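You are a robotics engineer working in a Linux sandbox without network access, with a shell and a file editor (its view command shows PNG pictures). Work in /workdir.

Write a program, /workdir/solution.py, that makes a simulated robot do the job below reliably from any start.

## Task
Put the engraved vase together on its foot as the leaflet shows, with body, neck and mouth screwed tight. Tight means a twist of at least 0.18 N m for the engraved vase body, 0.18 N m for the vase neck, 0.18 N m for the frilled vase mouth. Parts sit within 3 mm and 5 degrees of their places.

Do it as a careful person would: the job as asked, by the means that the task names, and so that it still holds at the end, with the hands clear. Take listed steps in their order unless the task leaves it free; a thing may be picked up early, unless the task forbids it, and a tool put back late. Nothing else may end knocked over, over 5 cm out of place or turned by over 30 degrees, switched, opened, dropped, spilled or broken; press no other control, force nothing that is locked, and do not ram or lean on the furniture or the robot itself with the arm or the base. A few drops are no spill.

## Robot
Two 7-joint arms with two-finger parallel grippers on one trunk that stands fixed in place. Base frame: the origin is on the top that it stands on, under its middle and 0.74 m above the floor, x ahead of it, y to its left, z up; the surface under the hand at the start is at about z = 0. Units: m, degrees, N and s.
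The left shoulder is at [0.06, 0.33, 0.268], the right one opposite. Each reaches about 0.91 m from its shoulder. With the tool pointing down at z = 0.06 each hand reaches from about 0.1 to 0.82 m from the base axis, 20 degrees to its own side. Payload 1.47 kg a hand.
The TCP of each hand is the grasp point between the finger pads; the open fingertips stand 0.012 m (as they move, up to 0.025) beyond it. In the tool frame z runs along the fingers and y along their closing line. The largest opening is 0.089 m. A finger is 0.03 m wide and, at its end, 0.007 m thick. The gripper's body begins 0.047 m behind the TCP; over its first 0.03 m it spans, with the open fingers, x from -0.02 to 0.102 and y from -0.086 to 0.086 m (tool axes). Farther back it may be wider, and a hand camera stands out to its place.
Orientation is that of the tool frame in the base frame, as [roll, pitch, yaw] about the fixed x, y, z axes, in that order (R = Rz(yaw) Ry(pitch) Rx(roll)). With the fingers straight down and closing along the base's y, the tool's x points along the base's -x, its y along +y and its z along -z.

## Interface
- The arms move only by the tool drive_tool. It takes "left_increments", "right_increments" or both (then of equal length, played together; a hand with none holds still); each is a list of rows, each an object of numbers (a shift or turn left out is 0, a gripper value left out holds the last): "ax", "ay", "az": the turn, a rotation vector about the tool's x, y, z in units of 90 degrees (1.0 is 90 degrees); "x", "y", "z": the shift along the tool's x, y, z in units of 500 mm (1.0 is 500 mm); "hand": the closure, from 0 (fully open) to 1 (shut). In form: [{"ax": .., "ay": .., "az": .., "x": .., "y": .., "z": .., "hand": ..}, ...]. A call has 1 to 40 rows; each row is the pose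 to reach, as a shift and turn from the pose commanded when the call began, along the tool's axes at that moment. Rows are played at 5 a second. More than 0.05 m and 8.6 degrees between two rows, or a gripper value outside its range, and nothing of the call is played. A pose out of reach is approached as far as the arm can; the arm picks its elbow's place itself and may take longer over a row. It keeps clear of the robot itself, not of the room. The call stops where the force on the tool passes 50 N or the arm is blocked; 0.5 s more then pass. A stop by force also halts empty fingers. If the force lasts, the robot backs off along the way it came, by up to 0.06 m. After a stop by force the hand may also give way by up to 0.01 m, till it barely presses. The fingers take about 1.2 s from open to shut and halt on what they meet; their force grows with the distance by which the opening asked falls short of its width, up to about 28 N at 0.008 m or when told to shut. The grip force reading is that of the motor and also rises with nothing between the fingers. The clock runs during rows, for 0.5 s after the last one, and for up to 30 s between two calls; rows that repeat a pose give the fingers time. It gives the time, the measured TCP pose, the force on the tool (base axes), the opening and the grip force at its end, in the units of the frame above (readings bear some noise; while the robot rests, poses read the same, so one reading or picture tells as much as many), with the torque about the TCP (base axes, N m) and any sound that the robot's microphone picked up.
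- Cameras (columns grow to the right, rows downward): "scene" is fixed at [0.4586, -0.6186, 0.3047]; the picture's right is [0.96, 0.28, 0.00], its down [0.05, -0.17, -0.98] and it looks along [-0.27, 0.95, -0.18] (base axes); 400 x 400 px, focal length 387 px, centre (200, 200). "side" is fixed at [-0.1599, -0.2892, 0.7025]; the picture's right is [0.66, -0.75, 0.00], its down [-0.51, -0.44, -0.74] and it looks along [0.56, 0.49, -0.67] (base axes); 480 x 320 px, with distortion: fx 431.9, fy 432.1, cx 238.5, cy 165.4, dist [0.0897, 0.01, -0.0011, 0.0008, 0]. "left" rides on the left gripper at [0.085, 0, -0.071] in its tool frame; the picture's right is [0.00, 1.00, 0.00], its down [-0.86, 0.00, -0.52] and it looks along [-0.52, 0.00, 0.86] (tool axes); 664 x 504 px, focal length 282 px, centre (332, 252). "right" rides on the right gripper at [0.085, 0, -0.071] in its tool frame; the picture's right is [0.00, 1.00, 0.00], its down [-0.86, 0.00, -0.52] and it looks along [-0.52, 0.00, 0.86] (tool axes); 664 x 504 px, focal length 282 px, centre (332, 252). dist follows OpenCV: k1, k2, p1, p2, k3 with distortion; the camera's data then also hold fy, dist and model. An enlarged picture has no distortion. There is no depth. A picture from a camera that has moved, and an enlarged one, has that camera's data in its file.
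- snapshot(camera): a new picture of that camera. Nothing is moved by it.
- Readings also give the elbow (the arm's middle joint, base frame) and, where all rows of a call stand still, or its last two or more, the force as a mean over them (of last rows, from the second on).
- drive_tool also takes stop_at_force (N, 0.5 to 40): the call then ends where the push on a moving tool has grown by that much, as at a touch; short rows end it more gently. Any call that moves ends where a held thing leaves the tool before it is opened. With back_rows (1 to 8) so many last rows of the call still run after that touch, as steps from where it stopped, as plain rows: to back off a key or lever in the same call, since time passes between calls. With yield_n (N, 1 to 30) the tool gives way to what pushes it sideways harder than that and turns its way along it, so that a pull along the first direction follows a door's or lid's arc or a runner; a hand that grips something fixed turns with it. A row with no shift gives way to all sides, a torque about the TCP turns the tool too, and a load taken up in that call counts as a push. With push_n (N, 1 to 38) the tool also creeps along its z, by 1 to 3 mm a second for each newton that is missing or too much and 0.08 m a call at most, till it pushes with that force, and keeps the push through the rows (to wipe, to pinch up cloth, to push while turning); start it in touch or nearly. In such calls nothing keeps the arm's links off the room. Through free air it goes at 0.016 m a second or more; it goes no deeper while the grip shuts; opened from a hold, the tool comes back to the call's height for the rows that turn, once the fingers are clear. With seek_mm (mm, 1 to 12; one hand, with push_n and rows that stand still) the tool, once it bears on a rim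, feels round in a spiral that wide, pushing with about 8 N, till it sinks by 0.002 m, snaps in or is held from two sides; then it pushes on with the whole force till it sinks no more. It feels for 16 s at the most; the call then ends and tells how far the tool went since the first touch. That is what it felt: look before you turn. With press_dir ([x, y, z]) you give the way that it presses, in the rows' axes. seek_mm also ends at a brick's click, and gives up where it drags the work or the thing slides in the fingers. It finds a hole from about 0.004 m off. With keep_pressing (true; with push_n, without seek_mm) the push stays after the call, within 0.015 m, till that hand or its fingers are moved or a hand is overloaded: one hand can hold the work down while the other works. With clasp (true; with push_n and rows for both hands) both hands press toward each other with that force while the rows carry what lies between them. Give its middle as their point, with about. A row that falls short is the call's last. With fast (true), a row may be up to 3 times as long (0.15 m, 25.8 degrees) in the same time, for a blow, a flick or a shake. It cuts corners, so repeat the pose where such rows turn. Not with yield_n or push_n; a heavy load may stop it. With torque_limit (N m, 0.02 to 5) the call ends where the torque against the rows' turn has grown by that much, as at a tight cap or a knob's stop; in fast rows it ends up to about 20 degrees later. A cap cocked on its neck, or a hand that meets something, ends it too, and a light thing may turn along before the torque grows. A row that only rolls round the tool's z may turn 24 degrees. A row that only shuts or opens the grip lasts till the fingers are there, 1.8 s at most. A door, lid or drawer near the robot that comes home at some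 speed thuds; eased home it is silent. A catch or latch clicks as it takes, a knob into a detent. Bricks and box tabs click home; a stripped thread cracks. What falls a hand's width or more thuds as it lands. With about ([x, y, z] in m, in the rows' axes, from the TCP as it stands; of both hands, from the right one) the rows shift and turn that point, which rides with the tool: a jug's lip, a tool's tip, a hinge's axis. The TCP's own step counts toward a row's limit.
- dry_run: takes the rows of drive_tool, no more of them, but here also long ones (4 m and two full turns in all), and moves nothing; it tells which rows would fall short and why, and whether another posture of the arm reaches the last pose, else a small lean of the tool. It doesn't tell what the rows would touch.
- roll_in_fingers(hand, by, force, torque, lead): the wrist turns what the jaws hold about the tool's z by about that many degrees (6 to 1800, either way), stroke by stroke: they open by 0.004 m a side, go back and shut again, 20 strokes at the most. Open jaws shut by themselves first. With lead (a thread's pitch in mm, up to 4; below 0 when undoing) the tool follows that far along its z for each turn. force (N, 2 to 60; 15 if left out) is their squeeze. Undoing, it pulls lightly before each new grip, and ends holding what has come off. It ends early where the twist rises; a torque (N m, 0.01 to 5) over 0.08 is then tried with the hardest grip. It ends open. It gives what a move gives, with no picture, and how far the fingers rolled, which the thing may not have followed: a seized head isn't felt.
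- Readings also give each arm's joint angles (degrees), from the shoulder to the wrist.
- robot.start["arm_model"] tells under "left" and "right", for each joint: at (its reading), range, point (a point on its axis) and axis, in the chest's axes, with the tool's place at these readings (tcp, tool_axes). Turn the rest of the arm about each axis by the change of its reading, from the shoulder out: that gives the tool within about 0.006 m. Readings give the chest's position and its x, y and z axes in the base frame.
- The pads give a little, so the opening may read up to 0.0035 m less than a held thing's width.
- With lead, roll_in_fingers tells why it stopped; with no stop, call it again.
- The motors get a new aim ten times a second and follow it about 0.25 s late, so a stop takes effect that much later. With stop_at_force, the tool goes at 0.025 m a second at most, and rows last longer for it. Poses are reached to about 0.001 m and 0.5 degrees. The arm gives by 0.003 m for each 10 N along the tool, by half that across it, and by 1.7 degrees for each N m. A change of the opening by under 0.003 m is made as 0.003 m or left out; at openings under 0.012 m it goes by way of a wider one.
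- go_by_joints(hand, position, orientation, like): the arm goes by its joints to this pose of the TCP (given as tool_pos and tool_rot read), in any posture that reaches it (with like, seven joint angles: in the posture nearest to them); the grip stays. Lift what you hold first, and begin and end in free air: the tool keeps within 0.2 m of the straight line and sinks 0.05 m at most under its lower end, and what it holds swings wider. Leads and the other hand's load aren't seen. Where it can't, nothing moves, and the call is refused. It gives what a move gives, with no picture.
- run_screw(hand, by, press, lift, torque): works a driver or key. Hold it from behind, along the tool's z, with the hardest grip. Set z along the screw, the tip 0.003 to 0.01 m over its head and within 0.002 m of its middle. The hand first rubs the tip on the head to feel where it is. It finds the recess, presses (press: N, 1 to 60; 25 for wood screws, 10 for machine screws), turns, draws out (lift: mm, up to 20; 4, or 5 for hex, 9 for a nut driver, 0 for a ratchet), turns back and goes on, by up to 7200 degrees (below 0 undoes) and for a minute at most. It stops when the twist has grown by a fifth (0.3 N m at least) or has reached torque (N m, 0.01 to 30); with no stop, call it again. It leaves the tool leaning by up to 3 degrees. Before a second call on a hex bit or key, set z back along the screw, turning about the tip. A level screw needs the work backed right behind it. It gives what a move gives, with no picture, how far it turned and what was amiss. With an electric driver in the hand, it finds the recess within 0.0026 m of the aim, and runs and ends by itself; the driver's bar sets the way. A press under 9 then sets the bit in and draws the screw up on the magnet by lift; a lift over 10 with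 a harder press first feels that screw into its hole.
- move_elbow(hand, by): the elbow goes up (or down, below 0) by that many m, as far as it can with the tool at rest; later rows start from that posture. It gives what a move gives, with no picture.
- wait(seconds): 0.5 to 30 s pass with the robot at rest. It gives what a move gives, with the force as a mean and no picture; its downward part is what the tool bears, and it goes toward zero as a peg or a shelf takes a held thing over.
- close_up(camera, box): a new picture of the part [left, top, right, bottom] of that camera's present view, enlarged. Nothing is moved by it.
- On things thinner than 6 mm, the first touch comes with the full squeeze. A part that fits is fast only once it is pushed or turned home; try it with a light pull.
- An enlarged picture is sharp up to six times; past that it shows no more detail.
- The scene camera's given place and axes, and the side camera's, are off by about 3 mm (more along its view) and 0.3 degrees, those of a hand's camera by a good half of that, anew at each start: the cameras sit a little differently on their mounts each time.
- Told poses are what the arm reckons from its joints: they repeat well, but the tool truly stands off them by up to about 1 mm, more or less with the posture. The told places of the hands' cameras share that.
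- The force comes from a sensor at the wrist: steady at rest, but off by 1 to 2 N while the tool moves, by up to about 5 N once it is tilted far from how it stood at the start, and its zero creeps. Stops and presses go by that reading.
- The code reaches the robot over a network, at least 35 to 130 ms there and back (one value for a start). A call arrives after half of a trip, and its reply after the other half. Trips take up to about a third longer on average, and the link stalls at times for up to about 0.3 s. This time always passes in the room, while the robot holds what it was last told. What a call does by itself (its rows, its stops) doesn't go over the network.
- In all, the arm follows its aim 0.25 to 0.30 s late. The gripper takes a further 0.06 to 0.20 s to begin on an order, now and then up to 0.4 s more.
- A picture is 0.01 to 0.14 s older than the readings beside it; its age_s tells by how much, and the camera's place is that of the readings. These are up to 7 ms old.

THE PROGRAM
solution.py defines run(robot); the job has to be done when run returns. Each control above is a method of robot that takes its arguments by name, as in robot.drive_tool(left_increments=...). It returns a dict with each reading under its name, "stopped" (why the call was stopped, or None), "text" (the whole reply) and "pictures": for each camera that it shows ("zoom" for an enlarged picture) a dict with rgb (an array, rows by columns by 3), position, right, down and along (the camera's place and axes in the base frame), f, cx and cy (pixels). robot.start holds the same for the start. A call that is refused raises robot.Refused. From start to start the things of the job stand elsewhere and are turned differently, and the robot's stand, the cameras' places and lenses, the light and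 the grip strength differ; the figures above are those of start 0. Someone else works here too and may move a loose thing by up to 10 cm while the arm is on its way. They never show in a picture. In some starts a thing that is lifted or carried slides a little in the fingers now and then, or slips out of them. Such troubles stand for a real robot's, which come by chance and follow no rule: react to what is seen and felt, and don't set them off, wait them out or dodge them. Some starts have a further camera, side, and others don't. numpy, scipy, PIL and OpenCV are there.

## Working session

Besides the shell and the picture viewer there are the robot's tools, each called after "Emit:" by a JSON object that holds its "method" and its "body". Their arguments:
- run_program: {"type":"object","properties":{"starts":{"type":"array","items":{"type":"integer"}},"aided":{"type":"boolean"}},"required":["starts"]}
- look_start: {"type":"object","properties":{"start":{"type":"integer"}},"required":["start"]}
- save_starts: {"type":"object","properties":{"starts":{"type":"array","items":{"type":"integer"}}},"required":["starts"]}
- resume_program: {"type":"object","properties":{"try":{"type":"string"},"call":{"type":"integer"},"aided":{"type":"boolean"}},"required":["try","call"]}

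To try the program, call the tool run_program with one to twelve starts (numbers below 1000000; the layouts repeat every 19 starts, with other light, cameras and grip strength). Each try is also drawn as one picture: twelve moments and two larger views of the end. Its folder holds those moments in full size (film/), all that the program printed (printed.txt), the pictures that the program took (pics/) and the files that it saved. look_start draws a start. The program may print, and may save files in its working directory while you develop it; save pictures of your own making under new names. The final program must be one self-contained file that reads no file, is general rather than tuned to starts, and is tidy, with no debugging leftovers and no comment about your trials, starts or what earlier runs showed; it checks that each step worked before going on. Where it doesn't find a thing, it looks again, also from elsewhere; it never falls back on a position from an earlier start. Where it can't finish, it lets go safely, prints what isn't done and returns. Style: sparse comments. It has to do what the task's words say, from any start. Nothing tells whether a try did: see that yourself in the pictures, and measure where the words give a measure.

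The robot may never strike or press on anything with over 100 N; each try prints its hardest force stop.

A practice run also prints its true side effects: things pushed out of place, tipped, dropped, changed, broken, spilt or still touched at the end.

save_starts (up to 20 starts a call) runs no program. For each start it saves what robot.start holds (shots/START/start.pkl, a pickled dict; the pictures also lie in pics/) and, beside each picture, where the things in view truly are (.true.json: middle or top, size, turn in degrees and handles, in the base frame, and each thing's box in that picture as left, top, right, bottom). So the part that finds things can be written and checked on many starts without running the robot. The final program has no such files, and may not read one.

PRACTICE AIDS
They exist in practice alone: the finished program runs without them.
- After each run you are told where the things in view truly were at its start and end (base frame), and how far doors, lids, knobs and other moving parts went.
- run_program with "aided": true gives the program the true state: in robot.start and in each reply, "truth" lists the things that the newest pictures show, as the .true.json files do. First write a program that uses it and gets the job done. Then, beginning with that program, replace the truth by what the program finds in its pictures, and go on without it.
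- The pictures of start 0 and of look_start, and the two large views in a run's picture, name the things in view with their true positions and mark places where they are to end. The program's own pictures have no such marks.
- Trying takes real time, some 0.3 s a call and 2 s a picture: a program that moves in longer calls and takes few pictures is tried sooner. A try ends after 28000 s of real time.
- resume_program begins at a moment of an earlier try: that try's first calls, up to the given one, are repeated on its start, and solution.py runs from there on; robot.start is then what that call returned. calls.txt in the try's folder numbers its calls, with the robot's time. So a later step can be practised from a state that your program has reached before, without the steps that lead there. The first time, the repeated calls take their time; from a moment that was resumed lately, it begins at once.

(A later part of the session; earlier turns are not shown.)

```bash
cd /workdir && cat dev/util.py dev/e3.py lib.py grid.py tr.py
```

```text
import pickle
np.set_printoptions(precision=4, suppress=True, linewidth=160)
BYNAME = {p.name: p for p in PARTS}
def true_pose(t):
    part = BYNAME[t['name']]
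    tl = np.radians(t['tilt'])
    axis = np.cos(tl) * UP + np.sin(tl) * heading(t['yaw']) * (-1 if part is BODY else 1)
    return Pose(np.array(t['centre']) - axis * part.height / 2, axis)
def load_truth(cell, truth):
    for t in truth:
        if t['name'] in BYNAME:
            cell.room.poses[BYNAME[t['name']]] = true_pose(t)
        elif t['name'] == 'leaflet':
            back = heading(t['yaw'] + 90)
            cell.room.leaflet = (np.array(t['centre']) * [1, 1, 0] - 0.0965 * back, back, 0.21)
def proj(pic, P):
    d = np.asarray(P) - pic['position']; z = d @ pic['along']
    return np.stack([pic['cx'] + pic['f'] * (d @ pic['right']) / z, pic['cy'] + pic['f'] * (d @ pic['down']) / z], -1)
def dzoom(cell, cam, pic, P, size):
    H, W = pic['rgb'].shape[:2]
    u, v = proj(pic, P); half = max(H / 12, size * pic['f'] / ((P - pic['position']) @ pic['along'])); hw = half * W / H
    u = np.clip(u, hw, W - hw); v = np.clip(v, half, H - half)
    return cell.call('close_up', camera=cam, box=[int(u - hw), int(v - half), int(u + hw), int(v + half)])['pictures']['zoom']
def overlay(view, items, size=None):
    im = (255 * (view.rgb / 255.) ** 0.75).astype('u1').copy()
    for part, pose, *scr in items:
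        t = Trace(view, part, pose, scr[0] if scr else ())
        for (u, v), o in zip(t.pixels, t.outline):
            cv2.circle(im, (int(u * 16), int(v * 16)), 12 if t.scale > 2500 else 4, (0, 255, 255) if o else (255, 0, 255), -1, cv2.LINE_AA, 4)
    return im if size is None else cv2.resize(im, size, interpolation=cv2.INTER_AREA)
def sheet(ims, cols, name):
    ims = list(ims)
    while len(ims) % cols: ims.append(np.zeros_like(ims[0]))
    cv2.imwrite(name, np.vstack([np.hstack(ims[i:i + cols]) for i in range(0, len(ims), cols)])[:, :, ::-1])
def label(im, text):
    cv2.putText(im, text, (2, 12), 0, 0.42, (255, 255, 0), 1); return im
def best(arm, options, gap=0.004, **kw):
    found = None
    for p, R, extra in options:
        q = arm.postures(p, R)
        if not len(q): continue
        cost = arm.chain.strain(q) + extra + 100 * (arm.clearance(q, **kw) < gap)
        if found is None or cost.min() < found[0]: found = (cost.min(), q[cost.argmin()], p, R)
    assert found[0] < 50, found
    return found[1:]
def show(arm, tag):
    s = arm.cell.state
    print(f"{tag}: t={s['time']} p={arm.p} rot={arm.read('tool_rot')} j7={arm.read('joint angles')[6]} F={arm.read('force')} T={arm.read('wrist_torque')} w={arm.width} g={arm.read('gripper_force')} stop={s['stopped']}")
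    extra = [l for l in s['text'].split('\n') if not l.startswith(('left_', 'right_', 'chest', 'time', 'left joints', 'right joints'))]
    if extra: print('   ', extra)
def roll(arm, deg, **kw):
    return arm.drive(arm.rows((0, 0, 0), (0, 0, deg), swing=20), **kw)
def locate(eye, part, pose, prior=None):
    arm = eye.arm; views = []
    scr = [(o, q) for o, q in arm.cell.room.poses.items() if o is not part and length(q.p[:2] - pose.p[:2]) < 0.01]
    if arm.held: scr.append((arm.held, arm.in_hand.out_of(arm.p, arm.R)))
    views.append(eye.at(part, pose))
    v = views[0]; s = slide(v, part, pose, 0.005, scr); c = pose.at(part.height / 2)
    pose = Pose(pose.p + (v.on_level(v.project(c) + s, c[2]) - c), pose.axis)
    new, sc = fit(views, part, pose, near(pose, np.array([0.005, 0.005, 0.0007]), 0.2 if pose.axis[2] > 0.9 else 2), screens=scr)
    print('locate', part.name, new.p, new.axis, round(sc, 2)); return new
def in_hand(eye):
    arm = eye.arm; part = arm.held
    v = eye.at(part, arm.in_hand.out_of(arm.p, arm.R)); pose = arm.in_hand.out_of(*v.tool)
    new, sc = fit([v], part, pose, near(pose, 0.003, 3), 0.003)
    h = new.into(*v.tool); print('in hand', part.name, h.p * 1000, h.axis, round(sc, 2), 'was', arm.in_hand.p * 1000, arm.in_hand.axis)
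    cv2.imwrite(f"hand_{int(arm.cell.state['time'])}.png", overlay(v, [(part, new)])[:, :, ::-1])
    return h
def top_pick(eye, part):
    arm = eye.arm; room = arm.cell.room; pose = room.poses[part]
    tipz, w = TOP_GRIP[part]; z = tipz + fingertip(w); opening = min(FULL, w + 0.025)
    q, p, R = best(arm, [(pose.at(z + 0.05), downward(y), 0) for y in range(0, 360, 30)])
    arm.travel(q); arm.jaws(opening)
    pose = room.poses[part] = locate(eye, part, pose); pose.p[2] = 0
    arm.line(pose.at(z + 0.01), R); arm.line(pose.at(z), R, step=0.003, stop_at_force=5); show(arm, 'down')
    arm.jaws(0); show(arm, 'shut')
    arm.held, arm.in_hand = part, room.poses.pop(part).into(arm.p, arm.R)
    in_hand(eye)
    arm.line(arm.p + 0.05 * UP); show(arm, 'up'); arm.cell.call('wait', seconds=1); show(arm, 'up')
def over(eye, part):
    arm = eye.arm; room = arm.cell.room; foot = room.poses[FOOT]
    q, p, R = best(arm, [(foot.at(TIP[part] + 0.055 + arm.in_hand.p[2]), downward(y), 0) for y in range(0, 360, 30)])
    arm.travel(q)
    arm.in_hand = in_hand(eye)
    c = CARRIER[part]
    for k in range(3):
        top = locate(eye, c, room.poses[c])
        if k < 2: roll(arm, (90, -90)[k])
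    for o in room.poses:
        if length(room.poses[o].p[:2] - top.p[:2]) < 0.01: room.poses[o].p[:2] = top.p[:2]
    R = align(arm.R @ arm.in_hand.axis, UP) @ arm.R
    p = np.r_[top.p[:2], TIP[part] + 0.003] - R @ arm.in_hand.p
    arm.line(p, R); show(arm, 'near'); arm.line(p, R); show(arm, 'near'); print(p)
    return p
def run(robot):
    cell = Cell(robot); load_truth(cell, robot.start['truth']); room = cell.room
    for p in room.poses.values():
        if p.axis[2] > 0.9: p.p[2] = 0
    b = room.poses[BODY]; c = b.at(0.078); a = b.axis * [-1, -1, 1]; room.poses[BODY] = Pose(c - 0.078 * a, a)
    arm, Rr = cell.arms['left'], cell.arms['right']; eye = Eye(arm)
    park = np.radians([-50, -25, 0, 135, 0, 45, 0]); Rr.travel(park)
    pose = room.poses[REEDED]
    q, p, R = best(arm, [(pose.at(0.16), downward(y), 0) for y in range(0, 360, 30)])
    arm.travel(q); rounds = []
    for z, turns in ((0.16, (-110, 110, 110)), (0.06, (0, -110, -110))):
        arm.line(pose.at(z)); rounds.append([])
        for t in turns:
            if t: roll(arm, t)
            rounds[-1].append(eye.at(REEDED, pose)); show(arm, 'cal')
    eye.calibrate(rounds, REEDED, pose)
    top_pick(eye, WIDE)
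    p = over(eye, WIDE)
    arm.line(p - (TIP[WIDE] + 0.005 - SEAT[WIDE]) * UP, step=0.001, stop_at_force=4); show(arm, 'seated')
    arm.jaws(0.06); room.poses[WIDE] = Pose(room.poses[FOOT].at(SEAT[WIDE])); arm.held = None
    arm.line(arm.p + 0.06 * UP)
    # body
    pose = room.poses[BODY]
    q, p, R = best(arm, [(pose.at(0.07) + 0.13 * UP, downward(y), 0) for y in range(0, 360, 30)]); arm.travel(q)
    pose = room.poses[BODY] = locate(eye, BODY, pose)
    opts = []
    for sgn in (1, -1):
        for alpha in (55, 62, 70, 78):
            side = unit(np.cross(UP, pose.axis)); top = np.cross(pose.axis, side)
            z = -(np.cos(np.radians(alpha)) * pose.axis + np.sin(np.radians(alpha)) * top)
            R = frame(z, sgn * pose.axis)
            for hg in (0.06, 0.07):
                p = pose.at(hg) - 0.010 * z
                balls = hand_balls(0.046); d = BODY.distance(p + balls[:, :3] @ R.T, pose) - balls[:, 3]
                print(sgn, alpha, hg, d[balls[:, 2] < -0.04].min())
                if d[balls[:, 2] < -0.04].min() > 0.003: opts.append((p, R, alpha / 30))
    q, p, R = best(arm, opts, tool=hand_balls(0.075), skip=[BODY]); print(p, R, np.degrees(q))
    q0 = arm.chain.solve(p - 0.07 * R[:, 2], R, q)[0][0]
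    arm.jaws(0.075); arm.travel(q0); arm.line(p, R, stop_at_force=5); show(arm, 'at body'); arm.jaws(0); show(arm, 'shut')
    arm.held, arm.in_hand = BODY, room.poses.pop(BODY).into(arm.p, arm.R)
    arm.line(arm.p + 0.06 * UP); cell.call('wait', seconds=1); show(arm, 'up'); arm.in_hand = in_hand(eye)
    spot = np.array([0.27, 0.03, 0.03]); opts = []
    for y in range(0, 360, 20):
        R = turn(UP, y) @ align(arm.R @ arm.in_hand.axis, UP) @ arm.R
        opts.append((spot - R @ arm.in_hand.p, R, 0))
    q, p, R = best(arm, opts); print(np.degrees(q)); arm.travel(q); arm.in_hand = in_hand(eye)
    R = align(arm.R @ arm.in_hand.axis, UP) @ arm.R; p = spot * [1, 1, 0] - R @ arm.in_hand.p
    arm.line(p + 0.004 * UP, R); show(arm, 'low'); arm.line(p - 0.003 * UP, step=0.001, stop_at_force=3); show(arm, 'set'); print(p)
    arm.jaws(0.075); room.poses[BODY] = Pose(spot * [1, 1, 0]); arm.held = None
    arm.line(arm.p - 0.07 * arm.R[:, 2])
    top_pick(eye, BODY)
    p = over(eye, BODY)
    roll(arm, 150 - arm.read('joint angles')[6]); show(arm, 'wound')
    cell.call('snapshot', camera='scene')
    arm.line(arm.p - 0.012 * UP, step=0.0007, stop_at_force=4); show(arm, 'on stud')
    for i in range(5):
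        roll(arm, 60, push_n=5, torque_limit=0.3); show(arm, 'turn')
    cell.call('close_up', camera='scene', box=[150, 250, 280, 380])
import glob
for _f in sorted(glob.glob('/workdir/src/*.py'))+['/workdir/dev/util.py']:
    exec(compile(open(_f).read(),_f,'exec'))
import sys,cv2,numpy as np
def grid(files,out,cols=2,rot=False,w=None):
    ims=[]
    for f in files:
        im=cv2.imread(f)
        if rot: im=im[::-1,::-1].copy()
        W=w or 664; H=int(W*504/664)
        s=min(W/im.shape[1],H/im.shape[0]); im=cv2.resize(im,None,fx=s,fy=s,interpolation=cv2.INTER_AREA)
        c=np.zeros((H,W,3),np.uint8); c[:im.shape[0],:im.shape[1]]=im[:H,:W]
        cv2.putText(c,f.split('/')[-1][:-4],(3,14),0,0.5,(0,255,255),1); ims.append(c)
    while len(ims)%cols: ims.append(np.zeros_like(ims[0]))
    cv2.imwrite(out,np.vstack([np.hstack(ims[i:i+cols]) for i in range(0,len(ims),cols)]))
if __name__=='__main__':
    out,cols,w,rot=sys.argv[1],int(sys.argv[2]),int(sys.argv[3]),int(sys.argv[4]); grid(sys.argv[5:],out,cols,rot,w)
import json,glob,pickle
for s in range(19):
    T={}
    for f in glob.glob(f'shots/{s}/pics/*.true.json'):
        for t in json.load(open(f))['things']: T[t['name']]=t
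    d=pickle.load(open(f'shots/{s}/start.pkl','rb'))
    print('==',s,d['left_tool_pos'],d['right_tool_pos'],d['chest position'],list(d['pictures']), d['pictures']['scene']['position'])
    for n in sorted(T):
        t=T[n]; print('  %-22s'%n,t['centre'],t['size'],t['yaw'],t['tilt'],{k:v for k,v in t.items() if k not in('name','centre','size','yaw','tilt','box','foot_top_z')})
```

```bash
cd /workdir && python3 tr.py | cut -c1-120; cat runs/007_start1/printed.txt | cut -c1-260 | tail -50
```

```text
== 0 [0.3344, 0.2029, 0.3463] [0.3854, -0.0711, 0.2984] [0.0, 0.0002, 0.2681] ['scene', 'right', 'left', 'side'] [ 0.458
  engraved vase body     [0.416, 0.21, 0.025] [0.058, 0.058, 0.156] 34.0 85 {}
  frilled vase mouth     [0.375, 0.458, 0.02] [0.058, 0.058, 0.04] 12.0 0 {}
  leaflet                [0.657, 0.269, 0.133] [0.42, 0.193, 0.265] -95.0 0 {}
  reeded bead ring       [0.276, 0.194, 0.005] [0.04, 0.04, 0.009] 73.0 0 {}
  small bead ring        [0.306, 0.016, 0.006] [0.033, 0.033, 0.011] 123.0 0 {}
  vase foot              [0.256, -0.067, 0.019] [0.058, 0.058, 0.038] 98.0 0 {}
  vase neck              [0.448, 0.091, 0.013] [0.035, 0.035, 0.049] -27.0 100 {}
  vase shoulder          [0.296, 0.34, 0.013] [0.058, 0.058, 0.025] 130.0 0 {}
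  wide bead ring         [0.121, 0.248, 0.006] [0.046, 0.046, 0.011] 90.0 0 {}
== 1 [0.4613, 0.1804, 0.2431] [0.3456, -0.1836, 0.342] [0.0001, -0.0001, 0.2679] ['scene', 'right', 'left', 'side'] [0.3
  engraved vase body     [0.233, 0.097, 0.025] [0.058, 0.058, 0.156] 88.0 85 {}
  frilled vase mouth     [0.475, 0.205, 0.02] [0.058, 0.058, 0.04] -3.0 0 {}
  leaflet                [0.668, 0.04, 0.133] [0.42, 0.193, 0.265] -94.0 0 {}
  reeded bead ring       [0.378, 0.271, 0.005] [0.04, 0.04, 0.009] -56.0 0 {}
  small bead ring        [0.346, -0.161, 0.006] [0.033, 0.033, 0.011] 25.0 0 {}
  vase foot              [0.387, 0.12, 0.019] [0.058, 0.058, 0.038] 14.0 0 {}
  vase neck              [0.201, -0.187, 0.013] [0.035, 0.035, 0.049] 106.0 100 {}
  vase shoulder          [0.478, -0.108, 0.013] [0.058, 0.058, 0.025] -35.0 0 {}
  wide bead ring         [0.37, -0.066, 0.006] [0.046, 0.046, 0.011] -151.0 0 {}
== 2 [0.3693, 0.1312, 0.3186] [0.4525, -0.3034, 0.249] [-0.0001, -0.0, 0.268] ['scene', 'right', 'left', 'side'] [0.6118
  engraved vase body     [0.341, 0.142, 0.025] [0.058, 0.058, 0.156] -58.0 85 {}
  frilled vase mouth     [0.391, 0.305, 0.02] [0.058, 0.058, 0.04] 85.0 0 {}
  leaflet                [0.637, 0.104, 0.133] [0.42, 0.193, 0.265] -89.0 0 {}
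  reeded bead ring       [0.219, 0.099, 0.005] [0.04, 0.04, 0.009] 10.0 0 {}
  rouge can              [0.695, -0.4, 0.021] [0.087, 0.087, 0.042] -110.0 0 {}
  small bead ring        [0.121, -0.072, 0.006] [0.033, 0.033, 0.011] 22.0 0 {}
  vase foot              [0.248, -0.04, 0.019] [0.058, 0.058, 0.038] 177.0 0 {}
  vase neck              [0.454, -0.12, 0.013] [0.035, 0.035, 0.049] -88.0 100 {}
  vase shoulder          [0.462, 0.041, 0.013] [0.058, 0.058, 0.025] -66.0 0 {}
  wide bead ring         [0.451, 0.203, 0.006] [0.046, 0.046, 0.011] -161.0 0 {}
== 3 [0.4326, 0.4135, 0.2472] [0.4626, 0.019, 0.3413] [0.0, -0.0001, 0.2679] ['scene', 'right', 'left', 'side'] [-0.0989
  engraved vase body     [0.219, 0.461, 0.025] [0.058, 0.058, 0.156] 51.0 85 {}
  frilled vase mouth     [0.403, 0.423, 0.02] [0.058, 0.058, 0.04] -175.0 0 {}
  leaflet                [0.604, 0.274, 0.133] [0.42, 0.193, 0.265] -88.0 0 {}
  polished show vase     [0.655, 0.76, 0.201] [0.098, 0.098, 0.401] -90.0 0 {}
  reeded bead ring       [0.404, 0.279, 0.005] [0.04, 0.04, 0.009] -127.0 0 {}
  small bead ring        [0.232, 0.111, 0.006] [0.033, 0.033, 0.011] 19.0 0 {}
  vase foot              [0.409, 0.109, 0.019] [0.058, 0.058, 0.038] -137.0 0 {}
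  vase neck              [0.36, -0.015, 0.013] [0.035, 0.035, 0.049] -9.0 100 {}
  vase shoulder          [0.248, 0.319, 0.013] [0.058, 0.058, 0.025] -127.0 0 {}
  wide bead ring         [0.315, 0.236, 0.006] [0.046, 0.046, 0.011] -95.0 0 {}
== 4 [0.3526, 0.1709, 0.3301] [0.372, -0.1237, 0.3321] [-0.0, -0.0, 0.2679] ['scene', 'right', 'left', 'side'] [0.0783 0
  engraved vase body     [0.342, 0.312, 0.025] [0.058, 0.058, 0.156] 151.0 85 {}
  frilled vase mouth     [0.291, 0.458, 0.02] [0.058, 0.058, 0.04] -44.0 0 {}
  leaflet                [0.667, 0.238, 0.133] [0.42, 0.193, 0.265] -94.0 0 {}
  reeded bead ring       [0.293, -0.063, 0.005] [0.04, 0.04, 0.009] -68.0 0 {}
  small bead ring        [0.257, -0.2, 0.006] [0.033, 0.033, 0.011] -127.0 0 {}
  vase foot              [0.406, 0.163, 0.019] [0.058, 0.058, 0.038] 0.0 0 {}
  vase neck              [0.139, 0.058, 0.013] [0.035, 0.035, 0.049] -154.0 100 {}
  vase shoulder          [0.461, -0.074, 0.013] [0.058, 0.058, 0.025] -170.0 0 {}
  wide bead ring         [0.322, 0.102, 0.006] [0.046, 0.046, 0.011] 58.0 0 {}
== 5 [0.3485, 0.1786, 0.339] [0.3709, -0.1252, 0.3332] [-0.0, 0.0001, 0.2679] ['scene', 'right', 'left', 'side'] [0.0267
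  engraved vase body     [0.307, 0.31, 0.025] [0.058, 0.058, 0.156] -173.0 85 {}
  frilled vase mouth     [0.44, 0.44, 0.02] [0.058, 0.058, 0.04] 149.0 0 {}
  leaflet                [0.639, 0.053, 0.133] [0.42, 0.193, 0.265] -90.0 0 {}
  reeded bead ring       [0.338, 0.15, 0.005] [0.04, 0.04, 0.009] -29.0 0 {}
  small bead ring        [0.389, 0.224, 0.006] [0.033, 0.033, 0.011] 73.0 0 {}
  vase foot              [0.225, 0.126, 0.019] [0.058, 0.058, 0.038] 45.0 0 {}
  vase neck              [0.308, -0.167, 0.013] [0.035, 0.035, 0.049] -33.0 100 {}
  vase shoulder          [0.466, -0.069, 0.013] [0.058, 0.058, 0.025] 63.0 0 {}
  wide bead ring         [0.312, -0.007, 0.006] [0.046, 0.046, 0.011] -159.0 0 {}
== 6 [0.4847, 0.3672, 0.2409] [0.3833, -0.0794, 0.3262] [-0.0001, 0.0002, 0.268] ['scene', 'right', 'left', 'side'] [ 0.
  engraved vase body     [0.136, 0.15, 0.025] [0.058, 0.058, 0.156] 110.0 85 {}
  frilled vase mouth     [0.18, 0.261, 0.02] [0.058, 0.058, 0.04] 118.0 0 {}
  leaflet                [0.656, 0.065, 0.133] [0.42, 0.193, 0.265] -92.0 0 {}
  polished show vase     [0.705, 0.61, 0.201] [0.098, 0.098, 0.401] -90.0 0 {}
  reeded bead ring       [0.395, 0.03, 0.005] [0.04, 0.04, 0.009] 69.0 0 {}
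  small bead ring        [0.212, -0.164, 0.006] [0.033, 0.033, 0.011] -45.0 0 {}
  vase foot              [0.338, 0.171, 0.019] [0.058, 0.058, 0.038] -10.0 0 {}
  vase neck              [0.509, 0.152, 0.013] [0.035, 0.035, 0.049] -4.0 100 {}
  vase shoulder          [0.217, 0.047, 0.013] [0.058, 0.058, 0.025] 103.0 0 {}
  wide bead ring         [0.325, -0.079, 0.006] [0.046, 0.046, 0.011] -51.0 0 {}
== 7 [0.4523, 0.4904, 0.315] [0.4605, 0.0458, 0.2692] [-0.0002, -0.0001, 0.2679] ['scene', 'right', 'left', 'side'] [0. 
  engraved vase body     [0.13, 0.478, 0.025] [0.058, 0.058, 0.156] -29.0 85 {}
  frilled vase mouth     [0.443, 0.322, 0.02] [0.058, 0.058, 0.04] -104.0 0 {}
  leaflet                [0.632, 0.257, 0.133] [0.42, 0.193, 0.265] -88.0 0 {}
  polished show vase     [0.705, 0.76, 0.201] [0.098, 0.098, 0.401] -90.0 0 {}
  reeded bead ring       [0.424, 0.413, 0.005] [0.04, 0.04, 0.009] -61.0 0 {}
  small bead ring        [0.367, 0.181, 0.006] [0.033, 0.033, 0.011] -104.0 0 {}
  vase foot              [0.302, 0.338, 0.019] [0.058, 0.058, 0.038] 20.0 0 {}
  vase neck              [0.26, -0.054, 0.013] [0.035, 0.035, 0.049] 47.0 100 {}
  vase shoulder          [0.373, 0.013, 0.013] [0.058, 0.058, 0.025] -116.0 0 {}
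  wide bead ring         [0.212, 0.031, 0.006] [0.046, 0.046, 0.011] -175.0 0 {}
== 8 [0.4452, 0.1287, 0.2864] [0.4949, -0.3581, 0.2422] [-0.0002, -0.0001, 0.2681] ['scene', 'right', 'left', 'side'] [ 
  engraved vase body     [0.271, 0.404, 0.025] [0.058, 0.058, 0.156] -157.0 85 {}
  frilled vase mouth     [0.287, 0.191, 0.02] [0.058, 0.058, 0.04] 46.0 0 {}
  leaflet                [0.608, 0.092, 0.133] [0.42, 0.193, 0.265] -95.0 0 {}
  reeded bead ring       [0.253, 0.086, 0.005] [0.04, 0.04, 0.009] -127.0 0 {}
  rouge can              [0.645, -0.45, 0.021] [0.087, 0.087, 0.042] -110.0 0 {}
  small bead ring        [0.354, 0.054, 0.006] [0.033, 0.033, 0.011] 86.0 0 {}
  vase foot              [0.441, -0.083, 0.019] [0.058, 0.058, 0.038] -173.0 0 {}
  vase neck              [0.248, -0.086, 0.013] [0.035, 0.035, 0.049] -92.0 100 {}
  vase shoulder          [0.408, -0.192, 0.013] [0.058, 0.058, 0.025] 45.0 0 {}
  wide bead ring         [0.361, -0.06, 0.006] [0.046, 0.046, 0.011] -84.0 0 {}
== 9 [0.4349, 0.3344, 0.2568] [0.5315, -0.0292, 0.2497] [0.0, -0.0002, 0.2679] ['scene', 'right', 'left', 'side'] [-0.25
  engraved vase body     [0.347, 0.165, 0.025] [0.058, 0.058, 0.156] -158.0 85 {}
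  frilled vase mouth     [0.213, 0.153, 0.02] [0.058, 0.058, 0.04] -7.0 0 {}
  leaflet                [0.649, 0.269, 0.133] [0.42, 0.193, 0.265] -96.0 0 {}
  reeded bead ring       [0.351, 0.346, 0.005] [0.04, 0.04, 0.009] 49.0 0 {}
  rouge can              [0.695, -0.35, 0.021] [0.087, 0.087, 0.042] -110.0 0 {}
  small bead ring        [0.238, 0.002, 0.006] [0.033, 0.033, 0.011] -8.0 0 {}
  vase foot              [0.408, 0.265, 0.019] [0.058, 0.058, 0.038] -104.0 0 {}
  vase neck              [0.431, 0.059, 0.013] [0.035, 0.035, 0.049] -100.0 100 {}
  vase shoulder          [0.403, -0.003, 0.013] [0.058, 0.058, 0.025] 123.0 0 {}
  wide bead ring         [0.321, 0.243, 0.006] [0.046, 0.046, 0.011] -149.0 0 {}
== 10 [0.3742, 0.5139, 0.35] [0.458, 0.0666, 0.2735] [0.0, -0.0002, 0.2681] ['scene', 'right', 'left', 'side'] [-0.0325 
  engraved vase body     [0.455, 0.513, 0.025] [0.058, 0.058, 0.156] -158.0 85 {}
  frilled vase mouth     [0.264, 0.365, 0.02] [0.058, 0.058, 0.04] -62.0 0 {}
  leaflet                [0.614, 0.164, 0.133] [0.42, 0.193, 0.265] -92.0 0 {}
  polished show vase     [0.655, 0.76, 0.201] [0.098, 0.098, 0.401] -90.0 0 {}
  reeded bead ring       [0.297, 0.27, 0.005] [0.04, 0.04, 0.009] 64.0 0 {}
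  small bead ring        [0.249, 0.189, 0.006] [0.033, 0.033, 0.011] -104.0 0 {}
  vase foot              [0.168, 0.235, 0.019] [0.058, 0.058, 0.038] -56.0 0 {}
  vase neck              [0.339, 0.19, 0.013] [0.035, 0.035, 0.049] -19.0 100 {}
  vase shoulder          [0.389, 0.09, 0.013] [0.058, 0.058, 0.025] -92.0 0 {}
  wide bead ring         [0.442, 0.175, 0.006] [0.046, 0.046, 0.011] 15.0 0 {}
== 11 [0.4596, 0.269, 0.2443] [0.386, -0.0655, 0.3051] [-0.0, 0.0002, 0.2681] ['scene', 'right', 'left', 'side'] [0.5472
  engraved vase body     [0.281, 0.443, 0.025] [0.058, 0.058, 0.156] 2.0 85 {}
  frilled vase mouth     [0.416, 0.193, 0.02] [0.058, 0.058, 0.04] -167.0 0 {}
  leaflet                [0.576, 0.241, 0.133] [0.42, 0.193, 0.265] -93.0 0 {}
  reeded bead ring       [0.071, 0.187, 0.005] [0.04, 0.04, 0.009] 2.0 0 {}
  small bead ring        [0.401, -0.026, 0.006] [0.033, 0.033, 0.011] 127.0 0 {}
  vase foot              [0.237, 0.137, 0.019] [0.058, 0.058, 0.038] 81.0 0 {}
  vase neck              [0.388, 0.059, 0.013] [0.035, 0.035, 0.049] -174.0 100 {}
  vase shoulder          [0.246, -0.045, 0.013] [0.058, 0.058, 0.025] -100.0 0 {}
  wide bead ring         [0.421, -0.151, 0.006] [0.046, 0.046, 0.011] -121.0 0 {}
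== 12 [0.3633, 0.147, 0.3294] [0.4143, -0.206, 0.3126] [-0.0002, -0.0, 0.268] ['scene', 'right', 'left', 'side'] [ 0.061
  engraved vase body     [0.393, 0.384, 0.025] [0.058, 0.058, 0.156] 29.0 85 {}
  frilled vase mouth     [0.436, 0.096, 0.02] [0.058, 0.058, 0.04] -20.0 0 {}
  leaflet                [0.619, -0.063, 0.133] [0.42, 0.193, 0.265] -88.0 0 {}
  reeded bead ring       [0.371, 0.196, 0.005] [0.04, 0.04, 0.009] 60.0 0 {}
  small bead ring        [0.337, 0.005, 0.006] [0.033, 0.033, 0.011] 101.0 0 {}
  vase foot              [0.2, 0.045, 0.019] [0.058, 0.058, 0.038] 77.0 0 {}
  vase neck              [0.246, -0.059, 0.013] [0.035, 0.035, 0.049] 59.0 100 {}
  vase shoulder          [0.322, -0.176, 0.013] [0.058, 0.058, 0.025] 93.0 0 {}
  wide bead ring         [0.298, 0.096, 0.006] [0.046, 0.046, 0.011] 100.0 0 {}
== 13 [0.4512, 0.1027, 0.2737] [0.4078, -0.2185, 0.291] [0.0, -0.0001, 0.2682] ['scene', 'right', 'left', 'side'] [ 0.41
  engraved vase body     [0.287, 0.244, 0.025] [0.058, 0.058, 0.156] 165.0 85 {}
  frilled vase mouth     [0.364, 0.405, 0.02] [0.058, 0.058, 0.04] 87.0 0 {}
  leaflet                [0.614, 0.231, 0.133] [0.42, 0.193, 0.265] -93.0 0 {}
  reeded bead ring       [0.207, 0.101, 0.005] [0.04, 0.04, 0.009] -81.0 0 {}
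  rouge can              [0.645, -0.4, 0.021] [0.087, 0.087, 0.042] -110.0 0 {}
  small bead ring        [0.335, -0.091, 0.006] [0.033, 0.033, 0.011] -66.0 0 {}
  vase foot              [0.138, -0.119, 0.019] [0.058, 0.058, 0.038] -26.0 0 {}
  vase neck              [0.305, -0.024, 0.013] [0.035, 0.035, 0.049] -124.0 100 {}
  vase shoulder          [0.432, 0.169, 0.013] [0.058, 0.058, 0.025] -15.0 0 {}
  wide bead ring         [0.42, -0.036, 0.006] [0.046, 0.046, 0.011] -123.0 0 {}
== 14 [0.4474, 0.119, 0.254] [0.3891, -0.2504, 0.2912] [-0.0, -0.0001, 0.2679] ['scene', 'right', 'left', 'side'] [ 0.53
  engraved vase body     [0.366, 0.389, 0.025] [0.058, 0.058, 0.156] -2.0 85 {}
  frilled vase mouth     [0.381, -0.06, 0.02] [0.058, 0.058, 0.04] 70.0 0 {}
  leaflet                [0.592, -0.038, 0.133] [0.42, 0.193, 0.265] -96.0 0 {}
  reeded bead ring       [0.417, 0.181, 0.005] [0.04, 0.04, 0.009] -140.0 0 {}
  small bead ring        [0.368, -0.317, 0.006] [0.033, 0.033, 0.011] 14.0 0 {}
  vase foot              [0.419, 0.276, 0.019] [0.058, 0.058, 0.038] 94.0 0 {}
  vase neck              [0.428, -0.192, 0.013] [0.035, 0.035, 0.049] -145.0 100 {}
  vase shoulder          [0.21, -0.181, 0.013] [0.058, 0.058, 0.025] 179.0 0 {}
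  wide bead ring         [0.287, -0.128, 0.006] [0.046, 0.046, 0.011] -101.0 0 {}
== 15 [0.4165, 0.4979, 0.2454] [0.3838, 0.0764, 0.3327] [0.0, -0.0001, 0.2679] ['scene', 'right', 'left', 'side'] [ 0.14
  engraved vase body     [0.369, 0.484, 0.025] [0.058, 0.058, 0.156] -37.0 85 {}
  frilled vase mouth     [0.086, 0.463, 0.02] [0.058, 0.058, 0.04] -95.0 0 {}
  leaflet                [0.619, 0.172, 0.133] [0.42, 0.193, 0.265] -89.0 0 {}
  polished show vase     [0.655, 0.81, 0.201] [0.098, 0.098, 0.401] -90.0 0 {}
  reeded bead ring       [0.362, 0.35, 0.005] [0.04, 0.04, 0.009] 42.0 0 {}
  small bead ring        [0.31, 0.013, 0.006] [0.033, 0.033, 0.011] 6.0 0 {}
  vase foot              [0.307, 0.198, 0.019] [0.058, 0.058, 0.038] 65.0 0 {}
  vase neck              [0.2, 0.064, 0.013] [0.035, 0.035, 0.049] -59.0 100 {}
  vase shoulder          [0.217, 0.269, 0.013] [0.058, 0.058, 0.025] -5.0 0 {}
  wide bead ring         [0.096, 0.096, 0.006] [0.046, 0.046, 0.011] 180.0 0 {}
== 16 [0.3725, 0.5097, 0.3228] [0.384, 0.0759, 0.3348] [0.0001, -0.0002, 0.268] ['scene', 'right', 'left', 'side'] [0.11
  engraved vase body     [0.395, 0.158, 0.025] [0.058, 0.058, 0.156] -88.0 85 {}
  frilled vase mouth     [0.169, 0.264, 0.02] [0.058, 0.058, 0.04] 142.0 0 {}
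  leaflet                [0.661, 0.314, 0.133] [0.42, 0.193, 0.265] -91.0 0 {}
  polished show vase     [0.705, 0.76, 0.201] [0.098, 0.098, 0.401] -90.0 0 {}
  reeded bead ring       [0.482, 0.461, 0.005] [0.04, 0.04, 0.009] 137.0 0 {}
  small bead ring        [0.203, 0.136, 0.006] [0.033, 0.033, 0.011] -94.0 0 {}
  vase foot              [0.337, 0.336, 0.019] [0.058, 0.058, 0.038] 121.0 0 {}
  vase neck              [0.272, 0.227, 0.013] [0.035, 0.035, 0.049] -65.0 100 {}
  vase shoulder          [0.495, 0.088, 0.013] [0.058, 0.058, 0.025] -178.0 0 {}
  wide bead ring         [0.505, 0.296, 0.006] [0.046, 0.046, 0.011] -146.0 0 {}
== 17 [0.4235, 0.1873, 0.308] [0.4291, -0.1743, 0.2644] [0.0001, -0.0, 0.268] ['scene', 'right', 'left', 'side'] [0.0233
  engraved vase body     [0.226, 0.239, 0.025] [0.058, 0.058, 0.156] 163.0 85 {}
  frilled vase mouth     [0.297, 0.071, 0.02] [0.058, 0.058, 0.04] -8.0 0 {}
  leaflet                [0.662, -0.066, 0.133] [0.42, 0.193, 0.265] -93.0 0 {}
  reeded bead ring       [0.195, 0.099, 0.005] [0.04, 0.04, 0.009] 114.0 0 {}
  small bead ring        [0.509, -0.02, 0.006] [0.033, 0.033, 0.011] -138.0 0 {}
  vase foot              [0.404, 0.187, 0.019] [0.058, 0.058, 0.038] 3.0 0 {}
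  vase neck              [0.278, -0.308, 0.013] [0.035, 0.035, 0.049] 62.0 100 {}
  vase shoulder          [0.216, -0.042, 0.013] [0.058, 0.058, 0.025] -139.0 0 {}
  wide bead ring         [0.38, 0.033, 0.006] [0.046, 0.046, 0.011] -54.0 0 {}
== 18 [0.39, 0.2485, 0.3227] [0.4272, -0.1775, 0.3081] [0.0001, -0.0001, 0.268] ['scene', 'right', 'left', 'side'] [0.06
  engraved vase body     [0.275, 0.309, 0.025] [0.058, 0.058, 0.156] -148.0 85 {}
  frilled vase mouth     [0.46, 0.328, 0.02] [0.058, 0.058, 0.04] 59.0 0 {}
  leaflet                [0.622, 0.081, 0.133] [0.42, 0.193, 0.265] -87.0 0 {}
  reeded bead ring       [0.159, 0.436, 0.005] [0.04, 0.04, 0.009] -162.0 0 {}
  rouge can              [0.695, -0.4, 0.021] [0.087, 0.087, 0.042] -110.0 0 {}
  small bead ring        [0.448, 0.034, 0.006] [0.033, 0.033, 0.011] 46.0 0 {}
  vase foot              [0.437, 0.178, 0.019] [0.058, 0.058, 0.038] 152.0 0 {}
  vase neck              [0.391, -0.111, 0.013] [0.035, 0.035, 0.049] 139.0 100 {}
  vase shoulder          [0.247, -0.064, 0.013] [0.058, 0.058, 0.025] -2.0 0 {}
  wide bead ring         [0.195, 0.117, 0.006] [0.046, 0.046, 0.011] 9.0 0 {}
down: t=32.0 p=[ 0.3702 -0.0661  0.0254] rot=[179.8, 0.1, -59.9] j7=-7.5 F=[-0.1, 0.0, 0.1] T=[-0.02, -0.01, 0.01] w=0.0708 g=0.0 stop=None
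shut: t=34.2 p=[ 0.3703 -0.0661  0.0252] rot=[179.8, 0.1, -60.3] j7=-7.9 F=[-0.2, -0.1, 0.1] T=[-0.01, -0.05, 0.0] w=0.046 g=27.2 stop=None
in hand wide bead ring [ 0.3864 -0.8683 25.164 ] [-0.0097  0.0032 -0.9999] 0.81 was [ 0.8256  0.6462 25.201 ] [-0.0029  0.0034 -1.    ]
up: t=35.8 p=[ 0.3701 -0.0662  0.0752] rot=[179.9, -0.1, -60.3] j7=-7.9 F=[-0.3, 0.0, -1.1] T=[-0.01, -0.05, 0.0] w=0.046 g=27.5 stop=None
up: t=37.4 p=[ 0.3703 -0.0662  0.0751] rot=[179.9, -0.1, -60.3] j7=-7.9 F=[-0.2, 0.1, -1.1] T=[-0.03, -0.04, 0.01] w=0.046 g=27.4 stop=None
in hand wide bead ring [ 0.4169 -0.8339 26.2698] [-0.0077  0.0042 -1.    ] 0.84 was [ 0.8256  0.6462 25.201 ] [-0.0029  0.0034 -1.    ]
locate vase foot [0.3881 0.119  0.0011] [-0.0038  0.0025  1.    ] 0.78
locate vase foot [0.3875 0.119  0.0009] [0.0009 0.003  1.    ] 0.74
locate vase foot [0.3878 0.1191 0.0008] [-0.0033  0.0023  1.    ] 0.77
near: t=44.6 p=[0.3874 0.1188 0.0669] rot=[179.8, 0.4, -29.8] j7=2.5 F=[-0.3, 0.1, -1.2] T=[-0.02, -0.04, 0.01] w=0.0456 g=26.9 stop=None
near: t=45.5 p=[0.3872 0.1187 0.0675] rot=[179.8, 0.4, -30.4] j7=2.0 F=[-0.2, 0.2, -1.1] T=[-0.03, -0.03, 0.0] w=0.0456 g=26.5 stop=None
[0.3873 0.1186 0.0673]
seated: t=48.0 p=[0.3876 0.1191 0.0614] rot=[179.8, 0.4, -30.4] j7=1.8 F=[-0.2, 0.2, -1.1] T=[-0.05, -0.03, 0.01] w=0.0456 g=26.3 stop=stopped in row 9 (left hand): the force on the tool changed by as much as was asked; the commanded pose now lies on the row's
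    ["stopped in row 9 (left hand): the force on the tool changed by as much as was asked; the commanded pose now lies on the row's line, as far along as the tool got"]
locate engraved vase body [0.2354 0.0186 0.0181] [0.0435 0.9967 0.0688] 0.06
1 55 0.06 0.008858548248418946
1 55 0.07 0.009749999999999998
1 62 0.06 0.016786413417862852
1 62 0.07 0.015687820276982994
1 70 0.06 0.022429242357131066
1 70 0.07 0.02128625580845962
1 78 0.06 0.026559546301289743
1 78 0.07 0.02546546483163949
-1 55 0.06 0.010640569868162194
-1 55 0.07 0.009749999999999998
-1 62 0.06 0.016786413417862852
-1 62 0.07 0.015687820276982994
-1 70 0.06 0.022429242357131066
-1 70 0.07 0.02128625580845962
-1 78 0.06 0.026559546301289743
-1 78 0.07 0.02546546483163949
[0.2383 0.0836 0.0308] [[ 0.0374  0.999  -0.0225]
 [ 0.8559 -0.0436 -0.5154]
 [-0.5159 -0.     -0.8567]] [  6.6942  -9.7099  45.3552 166.6715 101.2165  26.5083  44.1354]
Traceback (most recent call last):
  File "solution.py", line 884, in run
    arm.jaws(0.075); arm.travel(q0); arm.line(p, R, stop_at_force=5); show(arm, 'at body'); arm.jaws(0); show(arm, 'shut')
                     ~~~~~~~~~~^^^^
  File "solution.py", line 464, in travel
    self.cell.call("go_by_joints", hand=self.name, position=p.tolist(), like=np.degrees(q).tolist(),
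    ~~~~~~~~~~~~~~^^^^^^^^^^^^^^^^^^^^^^^^^^^^^^^^^^^^^^^^^^^^^^^^^^^^^^^^^^^^^^^^^^^^^^^^^^^^^^^^^^
  File "solution.py", line 503, in call
    raise Trouble(f"{control} was refused: {refusal}") from None
<run_path>.Trouble: go_by_joints was refused: it found no way there; nothing moved
```

View /workdir/start0/pics/000_scene.png

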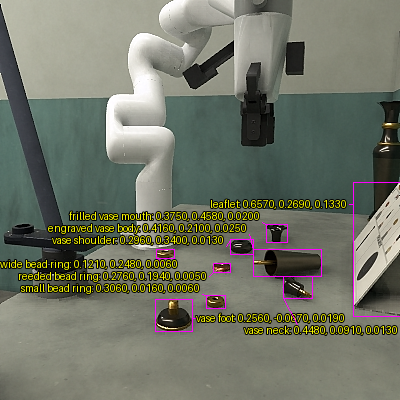

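View /workdir/start0/pics/000_left.png

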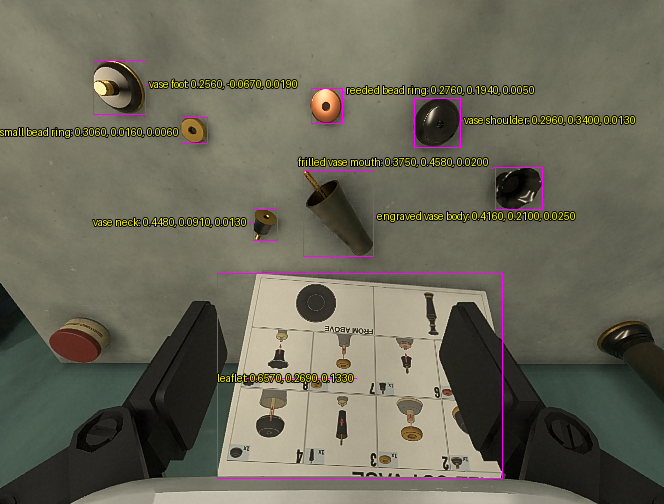

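```bash
cd /workdir && ls runs/007_start1/pics | tail -8; python3 grid.py v/a.png 2 600 0 shots/1/pics/000_left.png runs/007_start1/pics/048_zoom.png; cat runs/007_start1/pics/048_zoom.json; cat shots/1/pics/000_left.true.json | head -c 1500
```

```text
034_zoom.json
034_zoom.png
037_zoom.json
037_zoom.png
039_zoom.json
039_zoom.png
048_zoom.json
048_zoom.png
{"position": [0.2749, 0.0144, 0.2255], "right": [-0.8664, -0.4993, 0.0005], "down": [-0.4278, 0.7426, 0.5153], "along": [-0.2577, 0.4463, -0.8569], "f": 702.8, "cx": 314.5, "cy": 376.8, "age_s": 0.031}{"time_s": 0.0, "things": [{"name": "vase foot", "centre": [0.387, 0.12, 0.019], "size": [0.058, 0.058, 0.038], "yaw": 14.0, "tilt": 0, "foot_top_z": [0.0, 0.038], "box": [238, 60, 299, 129]}, {"name": "wide bead ring", "centre": [0.37, -0.066, 0.006], "size": [0.046, 0.046, 0.011], "yaw": -151.0, "tilt": 0, "foot_top_z": [0.0, 0.011], "box": [34, 45, 94, 103]}, {"name": "vase shoulder", "centre": [0.478, -0.108, 0.013], "size": [0.058, 0.058, 0.025], "yaw": -35.0, "tilt": 0, "foot_top_z": [0.0, 0.025], "box": [37, 162, 102, 214]}, {"name": "reeded bead ring", "centre": [0.378, 0.271, 0.005], "size": [0.04, 0.04, 0.009], "yaw": -56.0, "tilt": 0, "foot_top_z": [0.0, 0.009], "box": [404, 60, 448, 109]}, {"name": "small bead ring", "centre": [0.346, -0.161, 0.006], "size": [0.033, 0.033, 0.011], "yaw": 25.0, "tilt": 0, "foot_top_z": [0.0, 0.011]}, {"name": "engraved vase body", "centre": [0.233, 0.097, 0.025], "size": [0.058, 0.058, 0.156], "yaw": 88.0, "tilt": 85, "foot_top_z": [-0.018, 0.069]}, {"name": "vase neck", "centre": [0.201, -0.187, 0.013], "size": [0.035, 0.035, 0.049], "yaw": 106.0, "tilt": 100, "foot_top_z": [-0.008, 0.034]}, {"name": "frilled vase mouth", "centre": [0.475, 0.205, 0.02], "size": [0.058, 0.058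, 0.04], "yaw": -3.0, "tilt": 0, "foot_top_z": [0.0, 0.04], "box": [325, 167, 383, 223]}, {"name": "leaflet", "centre": [0.668, 0.04, 0.133], "size": [0.42, 0.193, 0.265], "yaw": -94.0, "tilt": 0, "foot_top_z": [0.0, 0.265], "box": [0, 248, 400, 483]}]}
```

View /workdir/v/a.png

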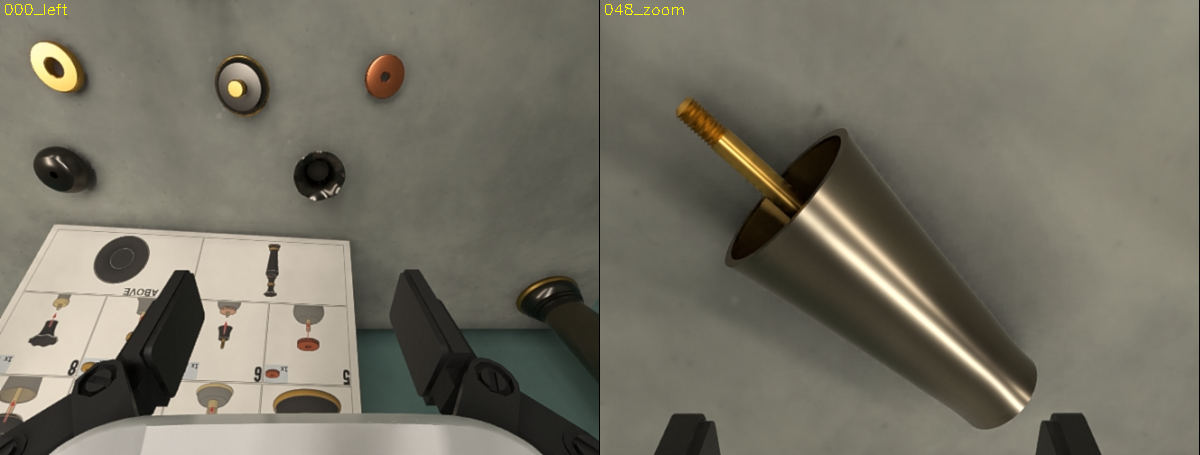

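```bash
cd /workdir && python3 grid.py v/a.png 4 480 0 $(for s in 2 3 5 6 7 8 9 10 11 13 15 18; do echo shots/$s/pics/000_left.png; done)
```

```text
(no output)
```

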